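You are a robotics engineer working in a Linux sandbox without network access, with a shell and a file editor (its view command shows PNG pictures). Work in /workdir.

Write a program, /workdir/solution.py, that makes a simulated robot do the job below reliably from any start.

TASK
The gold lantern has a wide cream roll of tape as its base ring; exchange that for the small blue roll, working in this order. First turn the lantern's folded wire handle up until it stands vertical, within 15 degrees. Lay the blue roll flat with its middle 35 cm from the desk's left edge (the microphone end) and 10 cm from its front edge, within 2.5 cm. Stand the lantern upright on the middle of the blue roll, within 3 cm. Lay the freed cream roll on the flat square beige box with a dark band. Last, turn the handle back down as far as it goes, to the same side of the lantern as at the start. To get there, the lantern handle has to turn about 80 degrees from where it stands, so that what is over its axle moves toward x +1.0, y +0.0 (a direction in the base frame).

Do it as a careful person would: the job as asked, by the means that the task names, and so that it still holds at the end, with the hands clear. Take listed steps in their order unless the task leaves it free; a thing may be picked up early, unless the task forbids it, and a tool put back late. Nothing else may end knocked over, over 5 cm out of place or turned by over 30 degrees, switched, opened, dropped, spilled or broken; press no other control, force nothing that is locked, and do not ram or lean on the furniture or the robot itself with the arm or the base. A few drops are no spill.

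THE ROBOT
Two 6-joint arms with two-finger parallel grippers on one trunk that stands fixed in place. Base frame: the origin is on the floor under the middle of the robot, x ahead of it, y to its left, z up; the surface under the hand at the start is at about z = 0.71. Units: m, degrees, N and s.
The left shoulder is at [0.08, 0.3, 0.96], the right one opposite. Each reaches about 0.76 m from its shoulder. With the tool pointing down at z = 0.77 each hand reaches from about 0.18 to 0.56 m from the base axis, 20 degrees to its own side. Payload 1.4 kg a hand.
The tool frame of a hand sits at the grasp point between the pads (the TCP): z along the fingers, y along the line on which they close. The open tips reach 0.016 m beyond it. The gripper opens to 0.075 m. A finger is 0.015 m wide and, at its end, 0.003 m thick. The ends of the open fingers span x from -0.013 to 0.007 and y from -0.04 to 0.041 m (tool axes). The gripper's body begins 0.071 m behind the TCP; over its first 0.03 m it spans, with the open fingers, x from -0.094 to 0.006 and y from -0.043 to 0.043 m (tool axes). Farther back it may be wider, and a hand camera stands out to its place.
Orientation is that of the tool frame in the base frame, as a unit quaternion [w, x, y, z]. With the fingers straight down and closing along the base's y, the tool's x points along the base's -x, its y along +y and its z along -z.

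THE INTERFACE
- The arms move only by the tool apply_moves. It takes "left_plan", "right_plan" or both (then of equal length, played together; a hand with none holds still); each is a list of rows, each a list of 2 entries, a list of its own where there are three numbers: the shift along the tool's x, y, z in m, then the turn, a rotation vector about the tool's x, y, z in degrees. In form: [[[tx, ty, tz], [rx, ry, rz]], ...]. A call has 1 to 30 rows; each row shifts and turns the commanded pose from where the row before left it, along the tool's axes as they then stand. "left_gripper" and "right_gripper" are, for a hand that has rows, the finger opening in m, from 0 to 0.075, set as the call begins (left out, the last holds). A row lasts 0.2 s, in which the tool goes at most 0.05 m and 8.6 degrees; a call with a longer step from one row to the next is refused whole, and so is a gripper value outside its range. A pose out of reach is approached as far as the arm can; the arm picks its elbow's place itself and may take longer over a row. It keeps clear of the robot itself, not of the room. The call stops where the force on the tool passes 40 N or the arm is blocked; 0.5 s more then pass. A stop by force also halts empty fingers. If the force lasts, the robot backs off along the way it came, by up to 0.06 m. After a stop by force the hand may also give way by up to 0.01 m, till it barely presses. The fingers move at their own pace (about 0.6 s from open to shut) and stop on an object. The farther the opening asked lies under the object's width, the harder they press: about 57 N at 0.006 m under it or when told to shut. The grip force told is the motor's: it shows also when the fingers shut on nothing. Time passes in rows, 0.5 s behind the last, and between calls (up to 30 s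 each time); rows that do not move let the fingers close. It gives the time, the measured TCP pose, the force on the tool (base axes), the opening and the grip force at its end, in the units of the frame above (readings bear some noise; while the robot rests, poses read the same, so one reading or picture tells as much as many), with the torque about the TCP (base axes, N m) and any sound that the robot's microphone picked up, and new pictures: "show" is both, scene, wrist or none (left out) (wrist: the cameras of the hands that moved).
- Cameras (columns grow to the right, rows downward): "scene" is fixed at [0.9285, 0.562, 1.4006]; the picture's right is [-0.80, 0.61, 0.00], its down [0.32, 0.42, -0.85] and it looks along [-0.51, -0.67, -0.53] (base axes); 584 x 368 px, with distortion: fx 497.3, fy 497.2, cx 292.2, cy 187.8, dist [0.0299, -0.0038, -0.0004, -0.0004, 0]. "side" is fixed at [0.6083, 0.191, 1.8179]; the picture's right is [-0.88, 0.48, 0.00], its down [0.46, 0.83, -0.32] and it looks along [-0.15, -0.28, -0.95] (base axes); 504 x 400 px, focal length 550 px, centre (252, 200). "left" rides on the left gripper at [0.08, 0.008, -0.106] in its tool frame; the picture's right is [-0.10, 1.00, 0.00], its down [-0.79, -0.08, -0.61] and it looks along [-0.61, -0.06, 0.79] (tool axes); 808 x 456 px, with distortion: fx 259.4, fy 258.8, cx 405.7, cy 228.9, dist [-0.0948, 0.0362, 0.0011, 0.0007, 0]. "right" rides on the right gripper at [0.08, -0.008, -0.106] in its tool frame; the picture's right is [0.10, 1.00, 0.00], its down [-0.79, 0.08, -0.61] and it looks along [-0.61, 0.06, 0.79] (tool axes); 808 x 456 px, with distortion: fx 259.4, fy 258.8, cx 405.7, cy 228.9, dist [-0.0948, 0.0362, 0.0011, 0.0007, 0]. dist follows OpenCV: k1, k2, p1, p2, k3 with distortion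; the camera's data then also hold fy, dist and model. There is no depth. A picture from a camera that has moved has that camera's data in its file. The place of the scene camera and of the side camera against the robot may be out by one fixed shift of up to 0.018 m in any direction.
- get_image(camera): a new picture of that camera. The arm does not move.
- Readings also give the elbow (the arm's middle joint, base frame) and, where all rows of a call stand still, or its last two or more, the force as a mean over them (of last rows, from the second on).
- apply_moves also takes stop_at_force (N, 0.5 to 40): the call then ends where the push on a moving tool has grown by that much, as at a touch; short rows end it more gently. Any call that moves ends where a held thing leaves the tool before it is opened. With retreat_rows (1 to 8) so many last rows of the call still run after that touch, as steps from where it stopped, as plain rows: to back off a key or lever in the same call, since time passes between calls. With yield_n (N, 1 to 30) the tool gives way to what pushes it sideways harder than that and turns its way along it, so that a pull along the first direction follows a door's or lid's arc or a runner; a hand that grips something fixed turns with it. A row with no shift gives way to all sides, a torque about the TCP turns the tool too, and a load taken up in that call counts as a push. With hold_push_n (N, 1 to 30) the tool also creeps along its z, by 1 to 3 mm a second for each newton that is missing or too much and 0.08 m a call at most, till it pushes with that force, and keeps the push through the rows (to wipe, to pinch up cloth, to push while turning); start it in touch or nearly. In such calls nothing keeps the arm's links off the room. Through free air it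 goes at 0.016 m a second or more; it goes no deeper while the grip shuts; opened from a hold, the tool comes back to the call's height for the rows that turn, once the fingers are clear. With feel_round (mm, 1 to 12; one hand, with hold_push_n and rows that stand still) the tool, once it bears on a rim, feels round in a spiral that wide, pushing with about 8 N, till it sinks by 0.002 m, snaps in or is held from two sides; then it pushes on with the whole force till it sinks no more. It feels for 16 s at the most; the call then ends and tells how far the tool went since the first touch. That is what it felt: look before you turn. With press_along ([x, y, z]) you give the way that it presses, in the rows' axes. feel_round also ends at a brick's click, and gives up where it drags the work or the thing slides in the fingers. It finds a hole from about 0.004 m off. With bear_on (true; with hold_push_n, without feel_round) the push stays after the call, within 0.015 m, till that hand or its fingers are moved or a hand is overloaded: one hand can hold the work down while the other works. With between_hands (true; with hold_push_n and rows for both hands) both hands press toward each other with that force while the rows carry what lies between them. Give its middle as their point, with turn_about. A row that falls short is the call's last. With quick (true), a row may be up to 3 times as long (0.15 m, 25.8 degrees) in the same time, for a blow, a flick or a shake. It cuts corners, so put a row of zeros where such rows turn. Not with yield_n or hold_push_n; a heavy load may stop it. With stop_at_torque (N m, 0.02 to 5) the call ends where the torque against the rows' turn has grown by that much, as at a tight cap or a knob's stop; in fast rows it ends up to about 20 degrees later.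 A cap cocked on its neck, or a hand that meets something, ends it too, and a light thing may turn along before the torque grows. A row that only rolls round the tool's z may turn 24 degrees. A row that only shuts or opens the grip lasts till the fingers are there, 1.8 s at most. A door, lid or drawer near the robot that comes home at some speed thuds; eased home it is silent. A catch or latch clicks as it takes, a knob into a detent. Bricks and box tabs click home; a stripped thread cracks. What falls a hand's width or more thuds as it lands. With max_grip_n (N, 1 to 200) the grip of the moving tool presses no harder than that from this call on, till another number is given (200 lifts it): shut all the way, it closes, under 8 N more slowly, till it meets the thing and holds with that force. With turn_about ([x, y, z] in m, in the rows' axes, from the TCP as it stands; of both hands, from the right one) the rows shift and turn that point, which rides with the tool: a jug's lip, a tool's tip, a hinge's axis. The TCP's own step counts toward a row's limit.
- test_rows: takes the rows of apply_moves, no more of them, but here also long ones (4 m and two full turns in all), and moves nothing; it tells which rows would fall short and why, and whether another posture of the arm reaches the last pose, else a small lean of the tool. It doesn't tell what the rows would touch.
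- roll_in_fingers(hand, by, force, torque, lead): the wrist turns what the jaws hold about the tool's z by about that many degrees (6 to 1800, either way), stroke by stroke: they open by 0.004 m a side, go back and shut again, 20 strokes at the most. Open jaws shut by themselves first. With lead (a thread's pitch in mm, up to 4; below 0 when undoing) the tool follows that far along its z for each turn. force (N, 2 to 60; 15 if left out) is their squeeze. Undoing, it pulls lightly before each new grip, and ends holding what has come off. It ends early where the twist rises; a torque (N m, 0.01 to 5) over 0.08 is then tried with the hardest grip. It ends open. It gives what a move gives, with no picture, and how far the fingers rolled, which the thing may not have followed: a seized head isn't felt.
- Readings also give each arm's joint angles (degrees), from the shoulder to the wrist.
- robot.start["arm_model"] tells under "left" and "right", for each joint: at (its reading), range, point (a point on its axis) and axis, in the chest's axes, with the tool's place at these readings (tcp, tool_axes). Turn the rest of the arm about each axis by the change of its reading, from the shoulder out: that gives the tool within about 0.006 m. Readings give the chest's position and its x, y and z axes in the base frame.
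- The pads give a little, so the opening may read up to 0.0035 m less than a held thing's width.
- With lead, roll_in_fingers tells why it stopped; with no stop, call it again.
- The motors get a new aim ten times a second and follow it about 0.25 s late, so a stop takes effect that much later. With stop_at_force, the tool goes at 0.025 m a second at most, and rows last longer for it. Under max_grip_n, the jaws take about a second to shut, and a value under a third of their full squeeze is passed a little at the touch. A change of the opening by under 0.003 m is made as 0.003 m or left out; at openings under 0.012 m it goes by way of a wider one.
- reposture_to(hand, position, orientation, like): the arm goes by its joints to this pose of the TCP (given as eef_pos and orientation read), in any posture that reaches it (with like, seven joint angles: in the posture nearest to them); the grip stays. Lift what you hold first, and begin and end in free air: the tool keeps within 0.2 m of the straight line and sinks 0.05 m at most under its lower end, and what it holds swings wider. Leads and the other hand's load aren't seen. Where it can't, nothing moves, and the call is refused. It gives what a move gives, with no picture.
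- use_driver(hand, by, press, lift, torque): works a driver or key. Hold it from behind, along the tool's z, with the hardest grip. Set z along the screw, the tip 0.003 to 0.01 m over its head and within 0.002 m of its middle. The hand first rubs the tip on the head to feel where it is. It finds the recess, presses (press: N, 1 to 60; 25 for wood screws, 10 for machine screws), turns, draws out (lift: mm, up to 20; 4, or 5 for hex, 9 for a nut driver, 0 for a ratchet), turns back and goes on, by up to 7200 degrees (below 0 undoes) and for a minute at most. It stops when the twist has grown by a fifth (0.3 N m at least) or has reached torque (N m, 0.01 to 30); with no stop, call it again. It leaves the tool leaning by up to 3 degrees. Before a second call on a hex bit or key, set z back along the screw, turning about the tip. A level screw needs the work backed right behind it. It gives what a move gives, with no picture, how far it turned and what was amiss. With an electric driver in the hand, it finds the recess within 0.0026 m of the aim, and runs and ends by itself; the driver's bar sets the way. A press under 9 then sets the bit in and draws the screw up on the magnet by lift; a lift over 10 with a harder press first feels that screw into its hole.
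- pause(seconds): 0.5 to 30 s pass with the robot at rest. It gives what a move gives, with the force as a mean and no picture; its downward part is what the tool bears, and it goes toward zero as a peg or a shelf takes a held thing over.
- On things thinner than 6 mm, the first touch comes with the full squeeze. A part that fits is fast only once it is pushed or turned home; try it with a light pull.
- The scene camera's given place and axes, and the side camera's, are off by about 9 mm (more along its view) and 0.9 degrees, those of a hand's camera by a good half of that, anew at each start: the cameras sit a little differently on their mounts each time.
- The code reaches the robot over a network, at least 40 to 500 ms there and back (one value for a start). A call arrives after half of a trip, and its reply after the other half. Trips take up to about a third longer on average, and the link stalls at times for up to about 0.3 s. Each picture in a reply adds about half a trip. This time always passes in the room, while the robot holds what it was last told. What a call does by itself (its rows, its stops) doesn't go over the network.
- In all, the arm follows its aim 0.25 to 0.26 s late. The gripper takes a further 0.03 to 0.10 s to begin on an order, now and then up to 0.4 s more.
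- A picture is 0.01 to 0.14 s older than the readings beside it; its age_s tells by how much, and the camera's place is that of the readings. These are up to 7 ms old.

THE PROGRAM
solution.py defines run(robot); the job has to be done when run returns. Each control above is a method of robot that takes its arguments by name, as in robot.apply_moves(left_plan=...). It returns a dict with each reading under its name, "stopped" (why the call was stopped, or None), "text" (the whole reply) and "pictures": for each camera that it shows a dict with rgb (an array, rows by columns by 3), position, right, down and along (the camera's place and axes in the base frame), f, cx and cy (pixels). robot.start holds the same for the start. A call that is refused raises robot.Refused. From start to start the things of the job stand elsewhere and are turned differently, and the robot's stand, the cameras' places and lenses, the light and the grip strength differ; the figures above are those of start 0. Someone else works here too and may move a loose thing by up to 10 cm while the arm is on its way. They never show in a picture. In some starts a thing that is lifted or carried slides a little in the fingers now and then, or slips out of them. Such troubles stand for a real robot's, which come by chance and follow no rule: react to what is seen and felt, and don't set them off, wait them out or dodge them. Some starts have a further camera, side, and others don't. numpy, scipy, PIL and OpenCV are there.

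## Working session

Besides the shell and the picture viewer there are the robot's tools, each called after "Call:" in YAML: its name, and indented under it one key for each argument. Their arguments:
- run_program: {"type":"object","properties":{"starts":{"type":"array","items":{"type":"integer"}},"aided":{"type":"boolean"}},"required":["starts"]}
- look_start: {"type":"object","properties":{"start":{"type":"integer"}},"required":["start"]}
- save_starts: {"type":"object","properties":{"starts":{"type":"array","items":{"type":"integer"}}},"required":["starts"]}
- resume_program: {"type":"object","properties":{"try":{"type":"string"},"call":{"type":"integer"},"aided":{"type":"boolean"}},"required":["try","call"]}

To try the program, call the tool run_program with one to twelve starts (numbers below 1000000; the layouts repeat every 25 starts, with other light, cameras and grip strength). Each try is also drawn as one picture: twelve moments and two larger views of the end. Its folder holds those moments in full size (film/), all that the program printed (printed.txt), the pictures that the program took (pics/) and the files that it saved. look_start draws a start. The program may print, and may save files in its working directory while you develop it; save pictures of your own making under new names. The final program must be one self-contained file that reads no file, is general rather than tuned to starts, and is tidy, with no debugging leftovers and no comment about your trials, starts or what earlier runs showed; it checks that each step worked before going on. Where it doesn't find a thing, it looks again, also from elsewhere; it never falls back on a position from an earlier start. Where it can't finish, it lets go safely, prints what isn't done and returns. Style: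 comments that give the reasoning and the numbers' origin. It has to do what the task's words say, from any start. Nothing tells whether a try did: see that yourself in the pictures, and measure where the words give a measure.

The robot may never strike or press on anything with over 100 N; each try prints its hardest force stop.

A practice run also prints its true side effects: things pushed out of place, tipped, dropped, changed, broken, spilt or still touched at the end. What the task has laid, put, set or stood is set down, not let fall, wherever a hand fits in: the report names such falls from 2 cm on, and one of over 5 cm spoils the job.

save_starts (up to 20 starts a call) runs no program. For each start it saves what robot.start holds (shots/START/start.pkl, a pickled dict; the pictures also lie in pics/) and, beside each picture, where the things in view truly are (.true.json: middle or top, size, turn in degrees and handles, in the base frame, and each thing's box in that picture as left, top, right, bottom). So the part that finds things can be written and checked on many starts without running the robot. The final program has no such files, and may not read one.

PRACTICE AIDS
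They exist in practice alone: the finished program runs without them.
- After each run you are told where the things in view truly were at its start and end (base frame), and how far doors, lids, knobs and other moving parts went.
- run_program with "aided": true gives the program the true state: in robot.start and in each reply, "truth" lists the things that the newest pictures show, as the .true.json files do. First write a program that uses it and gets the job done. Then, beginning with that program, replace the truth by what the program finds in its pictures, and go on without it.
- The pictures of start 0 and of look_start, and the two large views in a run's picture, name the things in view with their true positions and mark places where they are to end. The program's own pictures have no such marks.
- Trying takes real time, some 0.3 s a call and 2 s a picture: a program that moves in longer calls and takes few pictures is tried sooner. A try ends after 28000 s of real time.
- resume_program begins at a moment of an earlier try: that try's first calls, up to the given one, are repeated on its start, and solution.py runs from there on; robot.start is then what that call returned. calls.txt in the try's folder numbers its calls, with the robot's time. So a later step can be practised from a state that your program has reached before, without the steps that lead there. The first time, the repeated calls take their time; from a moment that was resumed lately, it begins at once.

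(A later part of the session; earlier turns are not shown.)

Call:
run_program:
  starts: [200,201,202,203,204,205,206,207,208,209]

```text
start 200: the program ran to its end; ended at 247 s after 139 calls; force stops 0; side effects: none; picture: runs/020_start200/film.png
truly, at the start (base frame, m): lantern handle middle [0.408, -0.12, 0.787], turned to 80.0 degrees (shut -80.0, open 80.0); insulating tape middle [0.493, -0.254, 0.722], turned 162.0 degrees; desk left side top [0.52, 0.12, 0.71], turned -90.0 degrees; table lantern middle [0.5, -0.12, 0.805], turned -90.0 degrees; masking tape middle [0.5, -0.12, 0.725], turned -90.0 degrees; sealed box of bass strings middle [0.643, -0.351, 0.72], turned -91.0 degrees; microphone mute button middle [0.521, 0.241, 0.893], slid to -0.0 (shut 0.0, open 0.002); microphone middle [0.514, 0.224, 0.86], turned to -0.0 degrees (shut -10.0, open 45.0); microphone arm middle [0.535, 0.346, 0.813], turned to 0.0 degrees (shut -50.0, open 15.0); lantern dial middle [0.5, -0.12, 0.876], turned to 120.0 degrees (shut 0.0, open 180.0); microphone forearm middle [0.606, 0.34, 0.884], turned to -0.0 degrees (shut -40.0, open 60.0); felt desk mat middle [0.563, -0.342, 0.711], turned -90.0 degrees; headset middle [0.6, 0.485, 0.801], turned -90.0 degrees; palm pad middle [0.479, -0.59, 0.72]; thumb ball middle [0.597, -0.569, 0.74], turned to -0.0 degrees (shut 0.0, open 360.0); steel tumbler middle [0.711, 0.106, 0.796], turned -90.0 degrees
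truly, at the end (base frame, m): lantern handle middle [0.412, 0.051, 0.778], turned to 80.0 degrees (shut -80.0, open 80.0); insulating tape middle [0.495, 0.083, 0.719], turned -178.0 degrees; desk left side top [0.52, 0.12, 0.71], turned -90.0 degrees; table lantern middle [0.498, 0.083, 0.796], turned -70.0 degrees; masking tape middle [0.644, -0.346, 0.739], turned -92.0 degrees; sealed box of bass strings middle [0.643, -0.351, 0.72], turned -91.0 degrees; microphone mute button middle [0.521, 0.241, 0.893], slid to -0.0 (shut 0.0, open 0.002); microphone arm middle [0.535, 0.346, 0.813], turned to 0.0 degrees (shut -50.0, open 15.0); microphone middle [0.514, 0.224, 0.86], turned to -0.0 degrees (shut -10.0, open 45.0); microphone forearm middle [0.606, 0.34, 0.884], turned to -0.0 degrees (shut -40.0, open 60.0); lantern dial middle [0.498, 0.083, 0.867], turned to 120.0 degrees (shut 0.0, open 180.0); felt desk mat middle [0.563, -0.342, 0.711], turned -90.0 degrees; headset middle [0.6, 0.485, 0.801], turned -90.0 degrees
truly, parts that move: lantern handle turns from -80 (shut) to 80 (open) degrees: 80 at the start, -2.7 to 80 on the way, 80 at the end; microphone mute button slides from 0 (shut) to 2 (open) mm: -0 at the start, -0 to -0 on the way, -0 at the end; microphone turns from -10 (shut) to 45 (open) degrees: -0 at the start, -0 to -0 on the way, -0 at the end; microphone arm turns from -50 (shut) to 15 (open) degrees: 0 at the start, 0 to 0 on the way, 0 at the end; lantern dial turns from 0 (shut) to 180 (open) degrees: 120 at the start, 120 to 120 on the way, 120 at the end; microphone forearm turns from -40 (shut) to 60 (open) degrees: -0 at the start, -0 to -0 on the way, -0 at the end; thumb ball turns from 0 (shut) to 360 (open) degrees: -0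 at the start, -0 to -0 on the way, -0 at the end; small monitor turns from 0 (shut) to 20 (open) degrees: -0 at the start, -0 to -0 on the way, -0 at the end

start 201: the program ran to its end; ended at 235 s after 145 calls; force stops 0; side effects: none; picture: runs/020_start201/film.png
truly, at the start (base frame, m): lantern handle middle [0.408, -0.12, 0.787], turned to 80.0 degrees (shut -80.0, open 80.0); insulating tape middle [0.44, -0.368, 0.722], turned -141.0 degrees; desk left side top [0.52, 0.12, 0.71], turned -90.0 degrees; table lantern middle [0.5, -0.12, 0.805], turned -90.0 degrees; masking tape middle [0.5, -0.12, 0.725], turned -90.0 degrees; sealed box of bass strings middle [0.623, -0.358, 0.72], turned -128.0 degrees; microphone mute button middle [0.521, 0.241, 0.893], slid to -0.0 (shut 0.0, open 0.002); microphone middle [0.514, 0.224, 0.86], turned to -0.0 degrees (shut -10.0, open 45.0); microphone arm middle [0.535, 0.346, 0.813], turned to 0.0 degrees (shut -50.0, open 15.0); lantern dial middle [0.5, -0.12, 0.876], turned to 120.0 degrees (shut 0.0, open 180.0); microphone forearm middle [0.606, 0.34, 0.884], turned to -0.0 degrees (shut -40.0, open 60.0); felt desk mat middle [0.563, -0.342, 0.711], turned -90.0 degrees; headset middle [0.6, 0.485, 0.801], turned -90.0 degrees; palm pad middle [0.479, -0.59, 0.72]; thumb ball middle [0.597, -0.569, 0.74], turned to -0.0 degrees (shut 0.0, open 360.0); steel tumbler middle [0.711, 0.106, 0.796], turned -90.0 degrees
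truly, at the end (base frame, m): lantern handle middle [0.401, 0.056, 0.778], turned to 80.0 degrees (shut -80.0, open 80.0); insulating tape middle [0.491, 0.084, 0.719], turned -90.0 degrees; desk left side top [0.52, 0.12, 0.71], turned -90.0 degrees; table lantern middle [0.488, 0.087, 0.796], turned -71.0 degrees; masking tape middle [0.624, -0.357, 0.739], turned -92.0 degrees; sealed box of bass strings middle [0.623, -0.358, 0.72], turned -128.0 degrees; microphone mute button middle [0.521, 0.241, 0.893], slid to -0.0 (shut 0.0, open 0.002); microphone arm middle [0.535, 0.346, 0.813], turned to 0.0 degrees (shut -50.0, open 15.0); microphone middle [0.514, 0.224, 0.86], turned to -0.0 degrees (shut -10.0, open 45.0); microphone forearm middle [0.606, 0.34, 0.884], turned to -0.0 degrees (shut -40.0, open 60.0); lantern dial middle [0.488, 0.087, 0.867], turned to 120.0 degrees (shut 0.0, open 180.0); felt desk mat middle [0.563, -0.342, 0.711], turned -90.0 degrees; headset middle [0.6, 0.485, 0.801], turned -90.0 degrees
truly, parts that move: lantern handle turns from -80 (shut) to 80 (open) degrees: 80 at the start, -1 to 80 on the way, 80 at the end; microphone mute button slides from 0 (shut) to 2 (open) mm: -0 at the start, -0 to -0 on the way, -0 at the end; microphone turns from -10 (shut) to 45 (open) degrees: -0 at the start, -0 to -0 on the way, -0 at the end; microphone arm turns from -50 (shut) to 15 (open) degrees: 0 at the start, 0 to 0 on the way, 0 at the end; lantern dial turns from 0 (shut) to 180 (open) degrees: 120 at the start, 120 to 120 on the way, 120 at the end; microphone forearm turns from -40 (shut) to 60 (open) degrees: -0 at the start, -0 to -0 on the way, -0 at the end; thumb ball turns from 0 (shut) to 360 (open) degrees: -0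 at the start, -0 to -0 on the way, -0 at the end; small monitor turns from 0 (shut) to 20 (open) degrees: -0 at the start, -0 to -0 on the way, -0 at the end

start 202: the program ran to its end; ended at 244 s after 139 calls; force stops 0; side effects: none; picture: runs/020_start202/film.png
truly, at the start (base frame, m): lantern handle middle [0.358, -0.12, 0.787], turned to 80.0 degrees (shut -80.0, open 80.0); insulating tape middle [0.41, -0.317, 0.722], turned -1.0 degrees; desk left side top [0.47, 0.12, 0.71], turned -90.0 degrees; table lantern middle [0.45, -0.12, 0.805], turned -90.0 degrees; masking tape middle [0.45, -0.12, 0.725], turned -90.0 degrees; sealed box of bass strings middle [0.558, -0.311, 0.72], turned 11.0 degrees; microphone mute button middle [0.471, 0.241, 0.893], slid to -0.0 (shut 0.0, open 0.002); microphone middle [0.464, 0.224, 0.86], turned to -0.0 degrees (shut -10.0, open 45.0); microphone arm middle [0.485, 0.346, 0.813], turned to 0.0 degrees (shut -50.0, open 15.0); microphone forearm middle [0.556, 0.34, 0.884], turned to -0.0 degrees (shut -40.0, open 60.0); lantern dial middle [0.45, -0.12, 0.876], turned to 120.0 degrees (shut 0.0, open 180.0); felt desk mat middle [0.513, -0.342, 0.711], turned -90.0 degrees; headset middle [0.55, 0.485, 0.801], turned -90.0 degrees; small monitor middle [0.728, -0.318, 0.846], turned to -0.0 degrees (shut 0.0, open 20.0); palm pad middle [0.429, -0.59, 0.72]; thumb ball middle [0.547, -0.569, 0.74], turned to -0.0 degrees (shut 0.0, open 360.0)
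truly, at the end (base frame, m): lantern handle middle [0.359, 0.054, 0.778], turned to 80.0 degrees (shut -80.0, open 80.0); insulating tape middle [0.446, 0.083, 0.719], turned 49.0 degrees; desk left side top [0.47, 0.12, 0.71], turned -90.0 degrees; table lantern middle [0.446, 0.085, 0.796], turned -70.0 degrees; masking tape middle [0.56, -0.308, 0.739], turned -94.0 degrees; sealed box of bass strings middle [0.558, -0.311, 0.72], turned 11.0 degrees; microphone mute button middle [0.471, 0.241, 0.893], slid to -0.0 (shut 0.0, open 0.002); microphone arm middle [0.485, 0.346, 0.813], turned to 0.0 degrees (shut -50.0, open 15.0); microphone forearm middle [0.556, 0.34, 0.884], turned to -0.0 degrees (shut -40.0, open 60.0); microphone middle [0.464, 0.224, 0.86], turned to -0.0 degrees (shut -10.0, open 45.0); lantern dial middle [0.446, 0.085, 0.867], turned to 120.0 degrees (shut 0.0, open 180.0); felt desk mat middle [0.513, -0.342, 0.711], turned -90.0 degrees; headset middle [0.55, 0.485, 0.801], turned -90.0 degrees; small monitor middle [0.728, -0.318, 0.846], turned to -0.0 degrees (shut 0.0, open 20.0)
truly, parts that move: lantern handle turns from -80 (shut) to 80 (open) degrees: 80 at the start, -0.4 to 80 on the way, 80 at the end; microphone mute button slides from 0 (shut) to 2 (open) mm: -0 at the start, -0 to -0 on the way, -0 at the end; microphone turns from -10 (shut) to 45 (open) degrees: -0 at the start, -0 to -0 on the way, -0 at the end; microphone arm turns from -50 (shut) to 15 (open) degrees: 0 at the start, 0 to 0 on the way, 0 at the end; microphone forearm turns from -40 (shut) to 60 (open) degrees: -0 at the start, -0 to -0 on the way, -0 at the end; lantern dial turns from 0 (shut) to 180 (open) degrees: 120 at the start, 120 to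 120 on the way, 120 at the end; small monitor turns from 0 (shut) to 20 (open) degrees: -0 at the start, -0 to -0 on the way, -0 at the end; thumb ball turns from 0 (shut) to 360 (open) degrees: -0 at the start, -0 to -0 on the way, -0 at the end

start 203: the program ran to its end; ended at 239 s after 137 calls; force stops 0; side effects: none; picture: runs/020_start203/film.png
truly, at the start (base frame, m): lantern handle middle [0.308, -0.12, 0.787], turned to 80.0 degrees (shut -80.0, open 80.0); insulating tape middle [0.351, -0.288, 0.722], turned -93.0 degrees; desk left side top [0.42, 0.12, 0.71], turned -90.0 degrees; table lantern middle [0.4, -0.12, 0.805], turned -90.0 degrees; masking tape middle [0.4, -0.12, 0.725], turned -90.0 degrees; sealed box of bass strings middle [0.458, -0.278, 0.72], turned -93.0 degrees; microphone mute button middle [0.421, 0.241, 0.893], slid to -0.0 (shut 0.0, open 0.002); microphone middle [0.414, 0.224, 0.86], turned to -0.0 degrees (shut -10.0, open 45.0); microphone arm middle [0.435, 0.346, 0.813], turned to 0.0 degrees (shut -50.0, open 15.0); lantern dial middle [0.4, -0.12, 0.876], turned to 120.0 degrees (shut 0.0, open 180.0); felt desk mat middle [0.463, -0.342, 0.711], turned -90.0 degrees; microphone forearm middle [0.506, 0.34, 0.884], turned to -0.0 degrees (shut -40.0, open 60.0); small monitor middle [0.678, -0.318, 0.846], turned to -0.0 degrees (shut 0.0, open 20.0); headset middle [0.5, 0.485, 0.801], turned -90.0 degrees; thumb ball middle [0.497, -0.569, 0.74], turned to -0.0 degrees (shut 0.0, open 360.0); small monitor stand middle [0.7, -0.318, 0.756], turned -90.0 degrees
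truly, at the end (base frame, m): lantern handle middle [0.303, 0.053, 0.778], turned to 80.0 degrees (shut -80.0, open 80.0); insulating tape middle [0.393, 0.085, 0.719], turned -42.0 degrees; desk left side top [0.42, 0.12, 0.71], turned -90.0 degrees; table lantern middle [0.39, 0.083, 0.796], turned -71.0 degrees; masking tape middle [0.459, -0.275, 0.739], turned -93.0 degrees; sealed box of bass strings middle [0.458, -0.278, 0.72], turned -93.0 degrees; microphone mute button middle [0.421, 0.241, 0.893], slid to -0.0 (shut 0.0, open 0.002); microphone forearm middle [0.506, 0.34, 0.884], turned to -0.0 degrees (shut -40.0, open 60.0); microphone arm middle [0.435, 0.346, 0.813], turned to 0.0 degrees (shut -50.0, open 15.0); microphone middle [0.414, 0.224, 0.86], turned to -0.0 degrees (shut -10.0, open 45.0); lantern dial middle [0.39, 0.083, 0.867], turned to 120.0 degrees (shut 0.0, open 180.0); headset middle [0.5, 0.485, 0.801], turned -90.0 degrees; felt desk mat middle [0.463, -0.342, 0.711], turned -90.0 degrees; small monitor middle [0.678, -0.318, 0.846], turned to -0.0 degrees (shut 0.0, open 20.0); brown phone middle [0.657, -0.059, 0.828], turned 1.0 degrees
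truly, parts that move: lantern handle turns from -80 (shut) to 80 (open) degrees: 80 at the start, -1.3 to 80 on the way, 80 at the end; microphone mute button slides from 0 (shut) to 2 (open) mm: -0 at the start, -0 to -0 on the way, -0 at the end; microphone turns from -10 (shut) to 45 (open) degrees: -0 at the start, -0 to -0 on the way, -0 at the end; microphone arm turns from -50 (shut) to 15 (open) degrees: 0 at the start, 0 to 0 on the way, 0 at the end; lantern dial turns from 0 (shut) to 180 (open) degrees: 120 at the start, 120 to 120 on the way, 120 at the end; microphone forearm turns from -40 (shut) to 60 (open) degrees: -0 at the start, -0 to -0 on the way, -0 at the end; small monitor turns from 0 (shut) to 20 (open) degrees: -0 at the start, -0 to -0 on the way, -0 at the end; thumb ball turns from 0 (shut) to 360 (open) degrees: -0 at the start, -0 to -0 on the way, -0 at the end

start 204: the program ran to its end; ended at 234 s after 134 calls; force stops 0; side effects: none; picture: runs/020_start204/film.png
truly, at the start (base frame, m): lantern handle middle [0.408, -0.12, 0.787], turned to 80.0 degrees (shut -80.0, open 80.0); insulating tape middle [0.47, -0.245, 0.722], turned 176.0 degrees; desk left side top [0.52, 0.12, 0.71], turned -90.0 degrees; table lantern middle [0.5, -0.12, 0.805], turned -90.0 degrees; masking tape middle [0.5, -0.12, 0.725], turned -90.0 degrees; sealed box of bass strings middle [0.634, -0.384, 0.72], turned 129.0 degrees; microphone mute button middle [0.521, 0.241, 0.893], slid to -0.0 (shut 0.0, open 0.002); microphone middle [0.514, 0.224, 0.86], turned to -0.0 degrees (shut -10.0, open 45.0); microphone arm middle [0.535, 0.346, 0.813], turned to 0.0 degrees (shut -50.0, open 15.0); lantern dial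 middle [0.5, -0.12, 0.876], turned to 120.0 degrees (shut 0.0, open 180.0); microphone forearm middle [0.606, 0.34, 0.884], turned to -0.0 degrees (shut -40.0, open 60.0); felt desk mat middle [0.563, -0.342, 0.711], turned -90.0 degrees; headset middle [0.6, 0.485, 0.801], turned -90.0 degrees; palm pad middle [0.479, -0.59, 0.72]; thumb ball middle [0.597, -0.569, 0.74], turned to -0.0 degrees (shut 0.0, open 360.0); steel tumbler middle [0.711, 0.106, 0.796], turned -90.0 degrees
truly, at the end (base frame, m): lantern handle middle [0.4, 0.045, 0.778], turned to 80.0 degrees (shut -80.0, open 80.0); insulating tape middle [0.492, 0.08, 0.719], turned -174.0 degrees; desk left side top [0.52, 0.12, 0.71], turned -90.0 degrees; table lantern middle [0.487, 0.076, 0.796], turned -70.0 degrees; masking tape middle [0.637, -0.383, 0.739], turned -90.0 degrees; sealed box of bass strings middle [0.634, -0.384, 0.72], turned 129.0 degrees; microphone mute button middle [0.521, 0.241, 0.893], slid to -0.0 (shut 0.0, open 0.002); microphone arm middle [0.535, 0.346, 0.813], turned to 0.0 degrees (shut -50.0, open 15.0); microphone middle [0.514, 0.224, 0.86], turned to -0.0 degrees (shut -10.0, open 45.0); microphone forearm middle [0.606, 0.34, 0.884], turned to -0.0 degrees (shut -40.0, open 60.0); lantern dial middle [0.487, 0.076, 0.867], turned to 120.0 degrees (shut 0.0, open 180.0); felt desk mat middle [0.563, -0.342, 0.711], turned -90.0 degrees; headset middle [0.6, 0.485, 0.801], turned -90.0 degrees
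truly, parts that move: lantern handle turns from -80 (shut) to 80 (open) degrees: 80 at the start, 0.8 to 80 on the way, 80 at the end; microphone mute button slides from 0 (shut) to 2 (open) mm: -0 at the start, -0 to -0 on the way, -0 at the end; microphone turns from -10 (shut) to 45 (open) degrees: -0 at the start, -0 to -0 on the way, -0 at the end; microphone arm turns from -50 (shut) to 15 (open) degrees: 0 at the start, 0 to 0 on the way, 0 at the end; lantern dial turns from 0 (shut) to 180 (open) degrees: 120 at the start, 120 to 120 on the way, 120 at the end; microphone forearm turns from -40 (shut) to 60 (open) degrees: -0 at the start, -0 to -0 on the way, -0 at the end; thumb ball turns from 0 (shut) to 360 (open) degrees: -0 at the start, -0 to -0 on the way, -0 at the end; small monitor turns from 0 (shut) to 20 (open) degrees: -0 at the start, -0 to -0 on the way, -0 at the end

start 205: the program ran to its end; ended at 252 s after 144 calls; force stops 0; side effects: none; picture: runs/020_start205/film.png
truly, at the start (base frame, m): lantern handle middle [0.308, -0.17, 0.787], turned to 80.0 degrees (shut -80.0, open 80.0); insulating tape middle [0.338, -0.285, 0.722], turned 171.0 degrees; desk left side top [0.42, 0.07, 0.71], turned -90.0 degrees; table lantern middle [0.4, -0.17, 0.805], turned -90.0 degrees; masking tape middle [0.4, -0.17, 0.725], turned -90.0 degrees; sealed box of bass strings middle [0.496, -0.374, 0.72], turned -136.0 degrees; microphone arm middle [0.435, 0.296, 0.813], turned to 0.0 degrees (shut -50.0, open 15.0); microphone forearm middle [0.506, 0.29, 0.884], turned to -0.0 degrees (shut -40.0, open 60.0); microphone mute button middle [0.421, 0.191, 0.893], slid to -0.0 (shut 0.0, open 0.002); microphone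 middle [0.414, 0.174, 0.86], turned to -0.0 degrees (shut -10.0, open 45.0); lantern dial middle [0.4, -0.17, 0.876], turned to 120.0 degrees (shut 0.0, open 180.0); headset middle [0.5, 0.435, 0.801], turned -90.0 degrees; felt desk mat middle [0.463, -0.392, 0.711], turned -90.0 degrees; small monitor middle [0.678, -0.368, 0.846], turned to -0.0 degrees (shut 0.0, open 20.0); brown phone middle [0.657, -0.109, 0.828], turned 1.0 degrees; steel tumbler middle [0.611, 0.056, 0.796], turned -90.0 degrees
truly, at the end (base frame, m): lantern handle middle [0.304, 0.002, 0.778], turned to 80.0 degrees (shut -80.0, open 80.0); insulating tape middle [0.393, 0.036, 0.719], turned -142.0 degrees; desk left side top [0.42, 0.07, 0.71], turned -90.0 degrees; table lantern middle [0.391, 0.031, 0.796], turned -71.0 degrees; masking tape middle [0.499, -0.371, 0.739], turned -92.0 degrees; sealed box of bass strings middle [0.496, -0.374, 0.72], turned -136.0 degrees; microphone forearm middle [0.506, 0.29, 0.884], turned to -0.0 degrees (shut -40.0, open 60.0); microphone arm middle [0.435, 0.296, 0.813], turned to 0.0 degrees (shut -50.0, open 15.0); lantern dial middle [0.391, 0.031, 0.867], turned to 120.0 degrees (shut 0.0, open 180.0); microphone mute button middle [0.421, 0.191, 0.893], slid to -0.0 (shut 0.0, open 0.002); microphone middle [0.414, 0.174, 0.86], turned to -0.0 degrees (shut -10.0, open 45.0); headset middle [0.5, 0.435, 0.801], turned -90.0 degrees; felt desk mat middle [0.463, -0.392, 0.711], turned -90.0 degrees; brown phone middle [0.657, -0.109, 0.828], turned 1.0 degrees; small monitor middle [0.678, -0.368, 0.846], turned to -0.0 degrees (shut 0.0, open 20.0)
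truly, parts that move: lantern handle turns from -80 (shut) to 80 (open) degrees: 80 at the start, -0.5 to 80 on the way, 80 at the end; microphone arm turns from -50 (shut) to 15 (open) degrees: 0 at the start, 0 to 0 on the way, 0 at the end; microphone forearm turns from -40 (shut) to 60 (open) degrees: -0 at the start, -0 to -0 on the way, -0 at the end; microphone mute button slides from 0 (shut) to 2 (open) mm: -0 at the start, -0 to -0 on the way, -0 at the end; microphone turns from -10 (shut) to 45 (open) degrees: -0 at the start, -0 to -0 on the way, -0 at the end; lantern dial turns from 0 (shut) to 180 (open) degrees: 120 at the start, 120 to 120 on the way, 120 at the end; small monitor turns from 0 (shut) to 20 (open) degrees: -0 at the start, -0 to -0 on the way, -0 at the end; thumb ball turns from 0 (shut) to 360 (open) degrees: -0 at the start, -0 to -0 on the way, -0 at the end

start 206: the program ran to its end; ended at 241 s after 143 calls; force stops 0; side effects: none; picture: runs/020_start206/film.png
truly, at the start (base frame, m): lantern handle middle [0.408, -0.17, 0.787], turned to 80.0 degrees (shut -80.0, open 80.0); insulating tape middle [0.458, -0.423, 0.722], turned -179.0 degrees; desk left side top [0.52, 0.07, 0.71], turned -90.0 degrees; table lantern middle [0.5, -0.17, 0.805], turned -90.0 degrees; masking tape middle [0.5, -0.17, 0.725], turned -90.0 degrees; sealed box of bass strings middle [0.622, -0.405, 0.72], turned 38.0 degrees; microphone arm middle [0.535, 0.296, 0.813], turned to 0.0 degrees (shut -50.0, open 15.0); microphone mute button middle [0.521, 0.191, 0.893], slid to -0.0 (shut 0.0, open 0.002); lantern dial middle [0.5, -0.17, 0.876], turned to 120.0 degrees (shut 0.0, open 180.0); microphone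 middle [0.514, 0.174, 0.86], turned to -0.0 degrees (shut -10.0, open 45.0); microphone forearm middle [0.606, 0.29, 0.884], turned to -0.0 degrees (shut -40.0, open 60.0); felt desk mat middle [0.563, -0.392, 0.711], turned -90.0 degrees; headset middle [0.6, 0.435, 0.801], turned -90.0 degrees; palm pad middle [0.479, -0.64, 0.72]; small monitor middle [0.778, -0.368, 0.846], turned to -0.0 degrees (shut 0.0, open 20.0); thumb ball middle [0.597, -0.619, 0.74], turned to -0.0 degrees (shut 0.0, open 360.0)
truly, at the end (base frame, m): lantern handle middle [0.412, 0.003, 0.778], turned to 80.0 degrees (shut -80.0, open 80.0); insulating tape middle [0.491, 0.032, 0.719], turned -129.0 degrees; desk left side top [0.52, 0.07, 0.71], turned -90.0 degrees; table lantern middle [0.499, 0.033, 0.796], turned -71.0 degrees; masking tape middle [0.625, -0.402, 0.739], turned -91.0 degrees; sealed box of bass strings middle [0.622, -0.405, 0.72], turned 38.0 degrees; lantern dial middle [0.499, 0.033, 0.867], turned to 120.0 degrees (shut 0.0, open 180.0); microphone mute button middle [0.521, 0.191, 0.893], slid to -0.0 (shut 0.0, open 0.002); microphone arm middle [0.535, 0.296, 0.813], turned to 0.0 degrees (shut -50.0, open 15.0); microphone forearm middle [0.606, 0.29, 0.884], turned to -0.0 degrees (shut -40.0, open 60.0); microphone middle [0.514, 0.174, 0.86], turned to -0.0 degrees (shut -10.0, open 45.0); headset middle [0.6, 0.435, 0.801], turned -90.0 degrees; felt desk mat middle [0.563, -0.392, 0.711], turned -90.0 degrees
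truly, parts that move: lantern handle turns from -80 (shut) to 80 (open) degrees: 80 at the start, -0.9 to 80 on the way, 80 at the end; microphone arm turns from -50 (shut) to 15 (open) degrees: 0 at the start, 0 to 0 on the way, 0 at the end; microphone mute button slides from 0 (shut) to 2 (open) mm: -0 at the start, -0 to -0 on the way, -0 at the end; lantern dial turns from 0 (shut) to 180 (open) degrees: 120 at the start, 120 to 120 on the way, 120 at the end; microphone turns from -10 (shut) to 45 (open) degrees: -0 at the start, -0 to -0 on the way, -0 at the end; microphone forearm turns from -40 (shut) to 60 (open) degrees: -0 at the start, -0 to -0 on the way, -0 at the end; small monitor turns from 0 (shut) to 20 (open) degrees: -0 at the start, -0 to -0 on the way, -0 at the end; thumb ball turns from 0 (shut) to 360 (open) degrees: -0 at the start, -0 to -0 on the way, -0 at the end

start 207: the program ran to its end; ended at 281 s after 147 calls; force stops 0; side effects: none; picture: runs/020_start207/film.png
truly, at the start (base frame, m): lantern handle middle [0.308, -0.12, 0.787], turned to 80.0 degrees (shut -80.0, open 80.0); insulating tape middle [0.353, -0.251, 0.722], turned -34.0 degrees; desk left side top [0.42, 0.12, 0.71], turned -90.0 degrees; table lantern middle [0.4, -0.12, 0.805], turned -90.0 degrees; masking tape middle [0.4, -0.12, 0.725], turned -90.0 degrees; sealed box of bass strings middle [0.506, -0.249, 0.72], turned 0.0 degrees; microphone mute button middle [0.421, 0.241, 0.893], slid to -0.0 (shut 0.0, open 0.002); microphone middle [0.414, 0.224, 0.86], turned to -0.0 degrees (shut -10.0, open 45.0); microphone arm middle [0.435, 0.346, 0.813], turned to 0.0 degrees (shut -50.0, open 15.0); lantern dial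 middle [0.4, -0.12, 0.876], turned to 120.0 degrees (shut 0.0, open 180.0); felt desk mat middle [0.463, -0.342, 0.711], turned -90.0 degrees; microphone forearm middle [0.506, 0.34, 0.884], turned to -0.0 degrees (shut -40.0, open 60.0); small monitor middle [0.678, -0.318, 0.846], turned to -0.0 degrees (shut 0.0, open 20.0); headset middle [0.5, 0.485, 0.801], turned -90.0 degrees; thumb ball middle [0.497, -0.569, 0.74], turned to -0.0 degrees (shut 0.0, open 360.0); palm pad middle [0.379, -0.59, 0.72]
truly, at the end (base frame, m): lantern handle middle [0.304, 0.048, 0.778], turned to 80.0 degrees (shut -80.0, open 80.0); insulating tape middle [0.392, 0.082, 0.719], turned 19.0 degrees; desk left side top [0.42, 0.12, 0.71], turned -90.0 degrees; table lantern middle [0.39, 0.08, 0.796], turned -70.0 degrees; masking tape middle [0.508, -0.246, 0.739], turned -92.0 degrees; sealed box of bass strings middle [0.506, -0.249, 0.72], turned 0.0 degrees; microphone mute button middle [0.421, 0.241, 0.893], slid to -0.0 (shut 0.0, open 0.002); microphone forearm middle [0.506, 0.34, 0.884], turned to -0.0 degrees (shut -40.0, open 60.0); microphone arm middle [0.435, 0.346, 0.813], turned to 0.0 degrees (shut -50.0, open 15.0); microphone middle [0.414, 0.224, 0.86], turned to -0.0 degrees (shut -10.0, open 45.0); headset middle [0.5, 0.485, 0.801], turned -90.0 degrees; lantern dial middle [0.39, 0.08, 0.867], turned to 120.0 degrees (shut 0.0, open 180.0); felt desk mat middle [0.463, -0.342, 0.711], turned -90.0 degrees; small monitor middle [0.678, -0.318, 0.846], turned to -0.0 degrees (shut 0.0, open 20.0); brown phone middle [0.657, -0.059, 0.828], turned 1.0 degrees
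truly, parts that move: lantern handle turns from -80 (shut) to 80 (open) degrees: 80 at the start, 0.1 to 80 on the way, 80 at the end; microphone mute button slides from 0 (shut) to 2 (open) mm: -0 at the start, -0 to -0 on the way, -0 at the end; microphone turns from -10 (shut) to 45 (open) degrees: -0 at the start, -0 to -0 on the way, -0 at the end; microphone arm turns from -50 (shut) to 15 (open) degrees: 0 at the start, 0 to 0 on the way, 0 at the end; lantern dial turns from 0 (shut) to 180 (open) degrees: 120 at the start, 120 to 120 on the way, 120 at the end; microphone forearm turns from -40 (shut) to 60 (open) degrees: -0 at the start, -0 to -0 on the way, -0 at the end; small monitor turns from 0 (shut) to 20 (open) degrees: -0 at the start, -0 to -0 on the way, -0 at the end; thumb ball turns from 0 (shut) to 360 (open) degrees: -0 at the start, -0 to -0 on the way, -0 at the end

start 208: the program ran to its end; ended at 247 s after 143 calls; force stops 0; side effects: none; picture: runs/020_start208/film.png
truly, at the start (base frame, m): lantern handle middle [0.55, 0.027, 0.787], turned to 80.0 degrees (shut -80.0, open 80.0); insulating tape middle [0.728, -0.105, 0.722], turned 6.0 degrees; desk left side top [0.46, 0.276, 0.71], turned -45.0 degrees; table lantern middle [0.615, 0.092, 0.805], turned -45.0 degrees; masking tape middle [0.615, 0.092, 0.725], turned -45.0 degrees; sealed box of bass strings middle [0.761, 0.148, 0.72], turned -126.0 degrees; microphone middle [0.382, 0.345, 0.86], turned to -0.0 degrees (shut -10.0, open 45.0); microphone arm middle [0.311, 0.446, 0.813], turned to 0.0 degrees (shut -50.0, open 15.0); microphone forearm middle [0.365, 0.492, 0.884], turned to -0.0 degrees (shut -40.0, open 60.0); headset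 middle [0.258, 0.59, 0.801], turned -45.0 degrees; steel tumbler middle [0.605, 0.401, 0.796], turned -45.0 degrees; lantern dial middle [0.615, 0.092, 0.876], turned to 120.0 degrees (shut 0.0, open 180.0); desk drawer middle [0.539, 0.285, 0.588], slid to 0.0 (shut 0.0, open 0.21)
truly, at the end (base frame, m): lantern handle middle [0.422, 0.144, 0.778], turned to 80.0 degrees (shut -80.0, open 80.0); insulating tape middle [0.467, 0.225, 0.719], turned 27.0 degrees; desk left side top [0.46, 0.276, 0.71], turned -45.0 degrees; table lantern middle [0.472, 0.22, 0.796], turned -34.0 degrees; masking tape middle [0.746, 0.148, 0.739], turned -72.0 degrees; sealed box of bass strings middle [0.761, 0.149, 0.72], turned -126.0 degrees; microphone mute button middle [0.375, 0.362, 0.893], slid to -0.0 (shut 0.0, open 0.002); microphone forearm middle [0.365, 0.492, 0.884], turned to -0.0 degrees (shut -40.0, open 60.0); microphone middle [0.382, 0.345, 0.86], turned to -0.0 degrees (shut -10.0, open 45.0); microphone arm middle [0.311, 0.446, 0.813], turned to 0.0 degrees (shut -50.0, open 15.0); lantern dial middle [0.472, 0.22, 0.867], turned to 120.0 degrees (shut 0.0, open 180.0); headset middle [0.258, 0.59, 0.801], turned -45.0 degrees; steel tumbler middle [0.605, 0.401, 0.796], turned -45.0 degrees
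truly, parts that move: lantern handle turns from -80 (shut) to 80 (open) degrees: 80 at the start, -2.4 to 80 on the way, 80 at the end; microphone turns from -10 (shut) to 45 (open) degrees: -0 at the start, -0 to -0 on the way, -0 at the end; microphone arm turns from -50 (shut) to 15 (open) degrees: 0 at the start, 0 to 0 on the way, 0 at the end; microphone forearm turns from -40 (shut) to 60 (open) degrees: -0 at the start, -0 to -0 on the way, -0 at the end; lantern dial turns from 0 (shut) to 180 (open) degrees: 120 at the start, 120 to 120 on the way, 120 at the end; desk drawer slides from 0 (shut) to 210 (open) mm: 0 at the start, 0 to 0 on the way, 0 at the end; microphone mute button slides from 0 (shut) to 2 (open) mm: -0 at the start, -0 to -0 on the way, -0 at the end; small monitor turns from 0 (shut) to 20 (open) degrees: -0 at the start, -0 to -0 on the way, -0 at the end

start 209: the program ran to its end; ended at 294 s after 140 calls; force stops 0; side effects: none; picture: runs/020_start209/film.png
truly, at the start (base frame, m): lantern handle middle [0.408, -0.12, 0.787], turned to 80.0 degrees (shut -80.0, open 80.0); insulating tape middle [0.492, -0.384, 0.722], turned -123.0 degrees; desk left side top [0.52, 0.12, 0.71], turned -90.0 degrees; table lantern middle [0.5, -0.12, 0.805], turned -90.0 degrees; masking tape middle [0.5, -0.12, 0.725], turned -90.0 degrees; sealed box of bass strings middle [0.61, -0.339, 0.72], turned -90.0 degrees; microphone mute button middle [0.521, 0.241, 0.893], slid to -0.0 (shut 0.0, open 0.002); microphone middle [0.514, 0.224, 0.86], turned to -0.0 degrees (shut -10.0, open 45.0); microphone arm middle [0.535, 0.346, 0.813], turned to 0.0 degrees (shut -50.0, open 15.0); lantern dial middle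 [0.5, -0.12, 0.876], turned to 120.0 degrees (shut 0.0, open 180.0); microphone forearm middle [0.606, 0.34, 0.884], turned to -0.0 degrees (shut -40.0, open 60.0); felt desk mat middle [0.563, -0.342, 0.711], turned -90.0 degrees; headset middle [0.6, 0.485, 0.801], turned -90.0 degrees; palm pad middle [0.479, -0.59, 0.72]; thumb ball middle [0.597, -0.569, 0.74], turned to -0.0 degrees (shut 0.0, open 360.0); steel tumbler middle [0.711, 0.106, 0.796], turned -90.0 degrees
truly, at the end (base frame, m): lantern handle middle [0.399, 0.053, 0.778], turned to 80.0 degrees (shut -80.0, open 80.0); insulating tape middle [0.49, 0.081, 0.719], turned -73.0 degrees; desk left side top [0.52, 0.12, 0.71], turned -90.0 degrees; table lantern middle [0.487, 0.08, 0.796], turned -73.0 degrees; masking tape middle [0.612, -0.337, 0.739], turned -91.0 degrees; sealed box of bass strings middle [0.61, -0.339, 0.72], turned -90.0 degrees; microphone mute button middle [0.521, 0.241, 0.893], slid to -0.0 (shut 0.0, open 0.002); microphone arm middle [0.535, 0.346, 0.813], turned to 0.0 degrees (shut -50.0, open 15.0); microphone middle [0.514, 0.224, 0.86], turned to -0.0 degrees (shut -10.0, open 45.0); microphone forearm middle [0.606, 0.34, 0.884], turned to -0.0 degrees (shut -40.0, open 60.0); lantern dial middle [0.487, 0.08, 0.867], turned to 120.0 degrees (shut 0.0, open 180.0); felt desk mat middle [0.563, -0.342, 0.711], turned -90.0 degrees; headset middle [0.6, 0.485, 0.801], turned -90.0 degrees
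truly, parts that move: lantern handle turns from -80 (shut) to 80 (open) degrees: 80 at the start, -3.4 to 80 on the way, 80 at the end; microphone mute button slides from 0 (shut) to 2 (open) mm: -0 at the start, -0 to -0 on the way, -0 at the end; microphone turns from -10 (shut) to 45 (open) degrees: -0 at the start, -0 to -0 on the way, -0 at the end; microphone arm turns from -50 (shut) to 15 (open) degrees: 0 at the start, 0 to 0 on the way, 0 at the end; lantern dial turns from 0 (shut) to 180 (open) degrees: 120 at the start, 120 to 120 on the way, 120 at the end; microphone forearm turns from -40 (shut) to 60 (open) degrees: -0 at the start, -0 to -0 on the way, -0 at the end; thumb ball turns from 0 (shut) to 360 (open) degrees: -0 at the start, -0 to -0 on the way, -0 at the end; small monitor turns from 0 (shut) to 20 (open) degrees: -0 at the start, -0 to -0 on the way, -0 at the end
```

View /workdir/runs/020_start208/film.png

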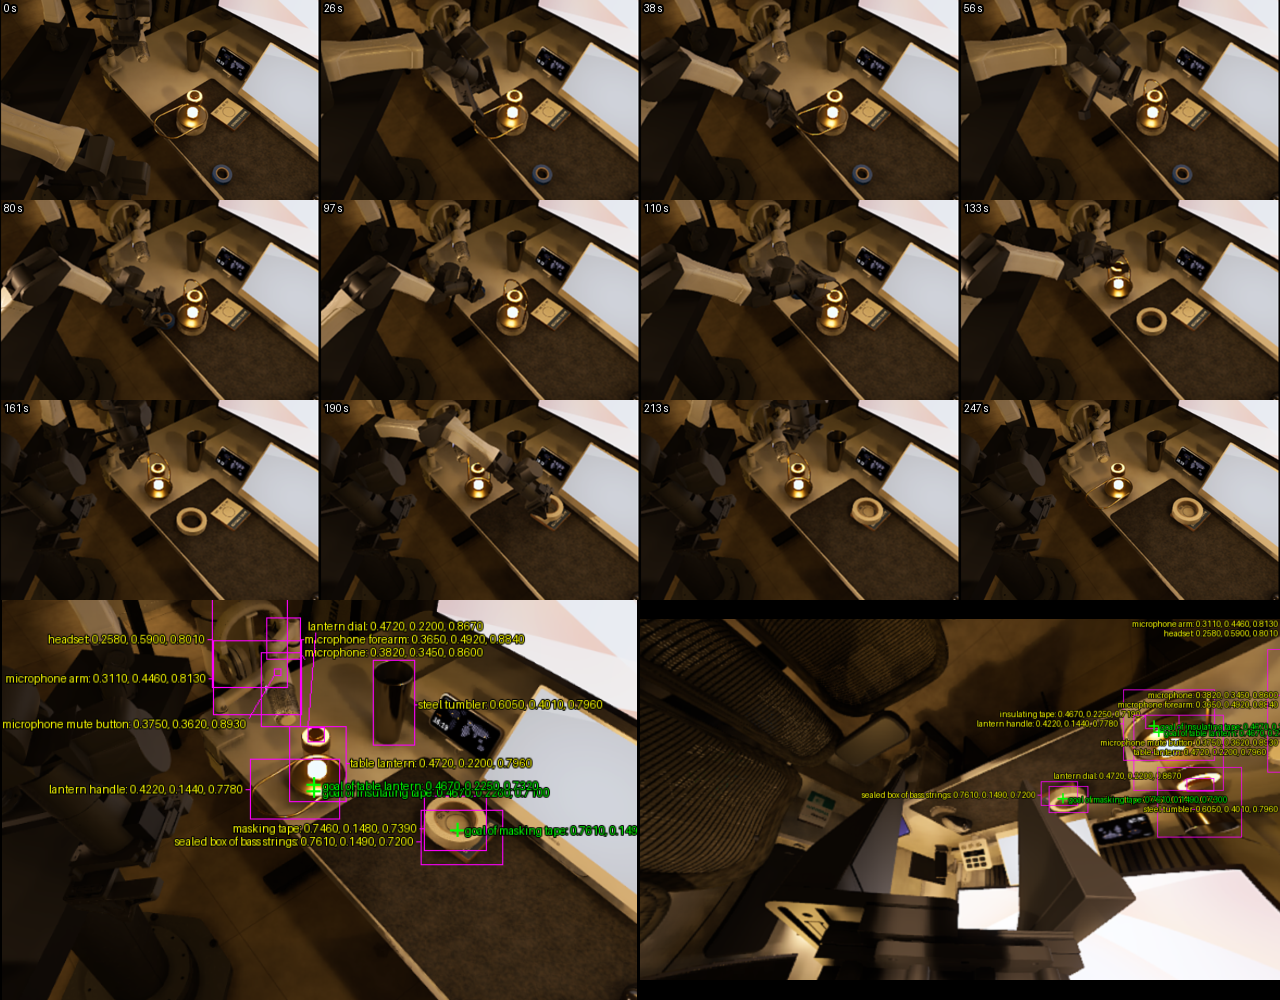

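```bash
cd /workdir; cat runs/020_start20*/printed.txt | head; head -c 900 runs/020_start207/calls.txt; echo; grep -il -E "thud|stopped|left the tool" runs/020_*/calls.txt
```

```text
1 2.7 s apply_moves
2 5.6 s apply_moves
3 5.9 s get_image
4 21.5 s apply_moves
5 21.8 s get_image
6 23.6 s apply_moves
7 24.0 s get_image
8 25.9 s apply_moves
9 28.0 s apply_moves
10 28.3 s get_image
11 33.6 s apply_moves
12 34.0 s get_image
13 36.0 s apply_moves
14 37.2 s apply_moves
15 37.6 s get_image
16 39.5 s apply_moves
17 40.6 s apply_moves
18 41.7 s apply_moves
19 43.6 s apply_moves
20 45.7 s apply_moves
21 47.8 s apply_moves
22 49.6 s apply_moves
23 51.7 s apply_moves
24 53.8 s apply_moves
25 55.9 s apply_moves
26 56.9 s apply_moves
27 58.0 s apply_moves
28 59.8 s apply_moves
29 61.8 s apply_moves
30 67.5 s apply_moves
31 67.8 s get_image
32 70.5 s apply_moves
33 70.9 s get_image
34 73.3 s apply_moves
35 73.7 s get_image
36 75.4 s apply_moves
37 76.5 s apply_moves
38 77.5 s apply_moves
39 77.9 s get_image
40 79.9 s apply_moves
41 81.8 s apply_moves
42 82.2 s get_image
43 84.8 s 
```

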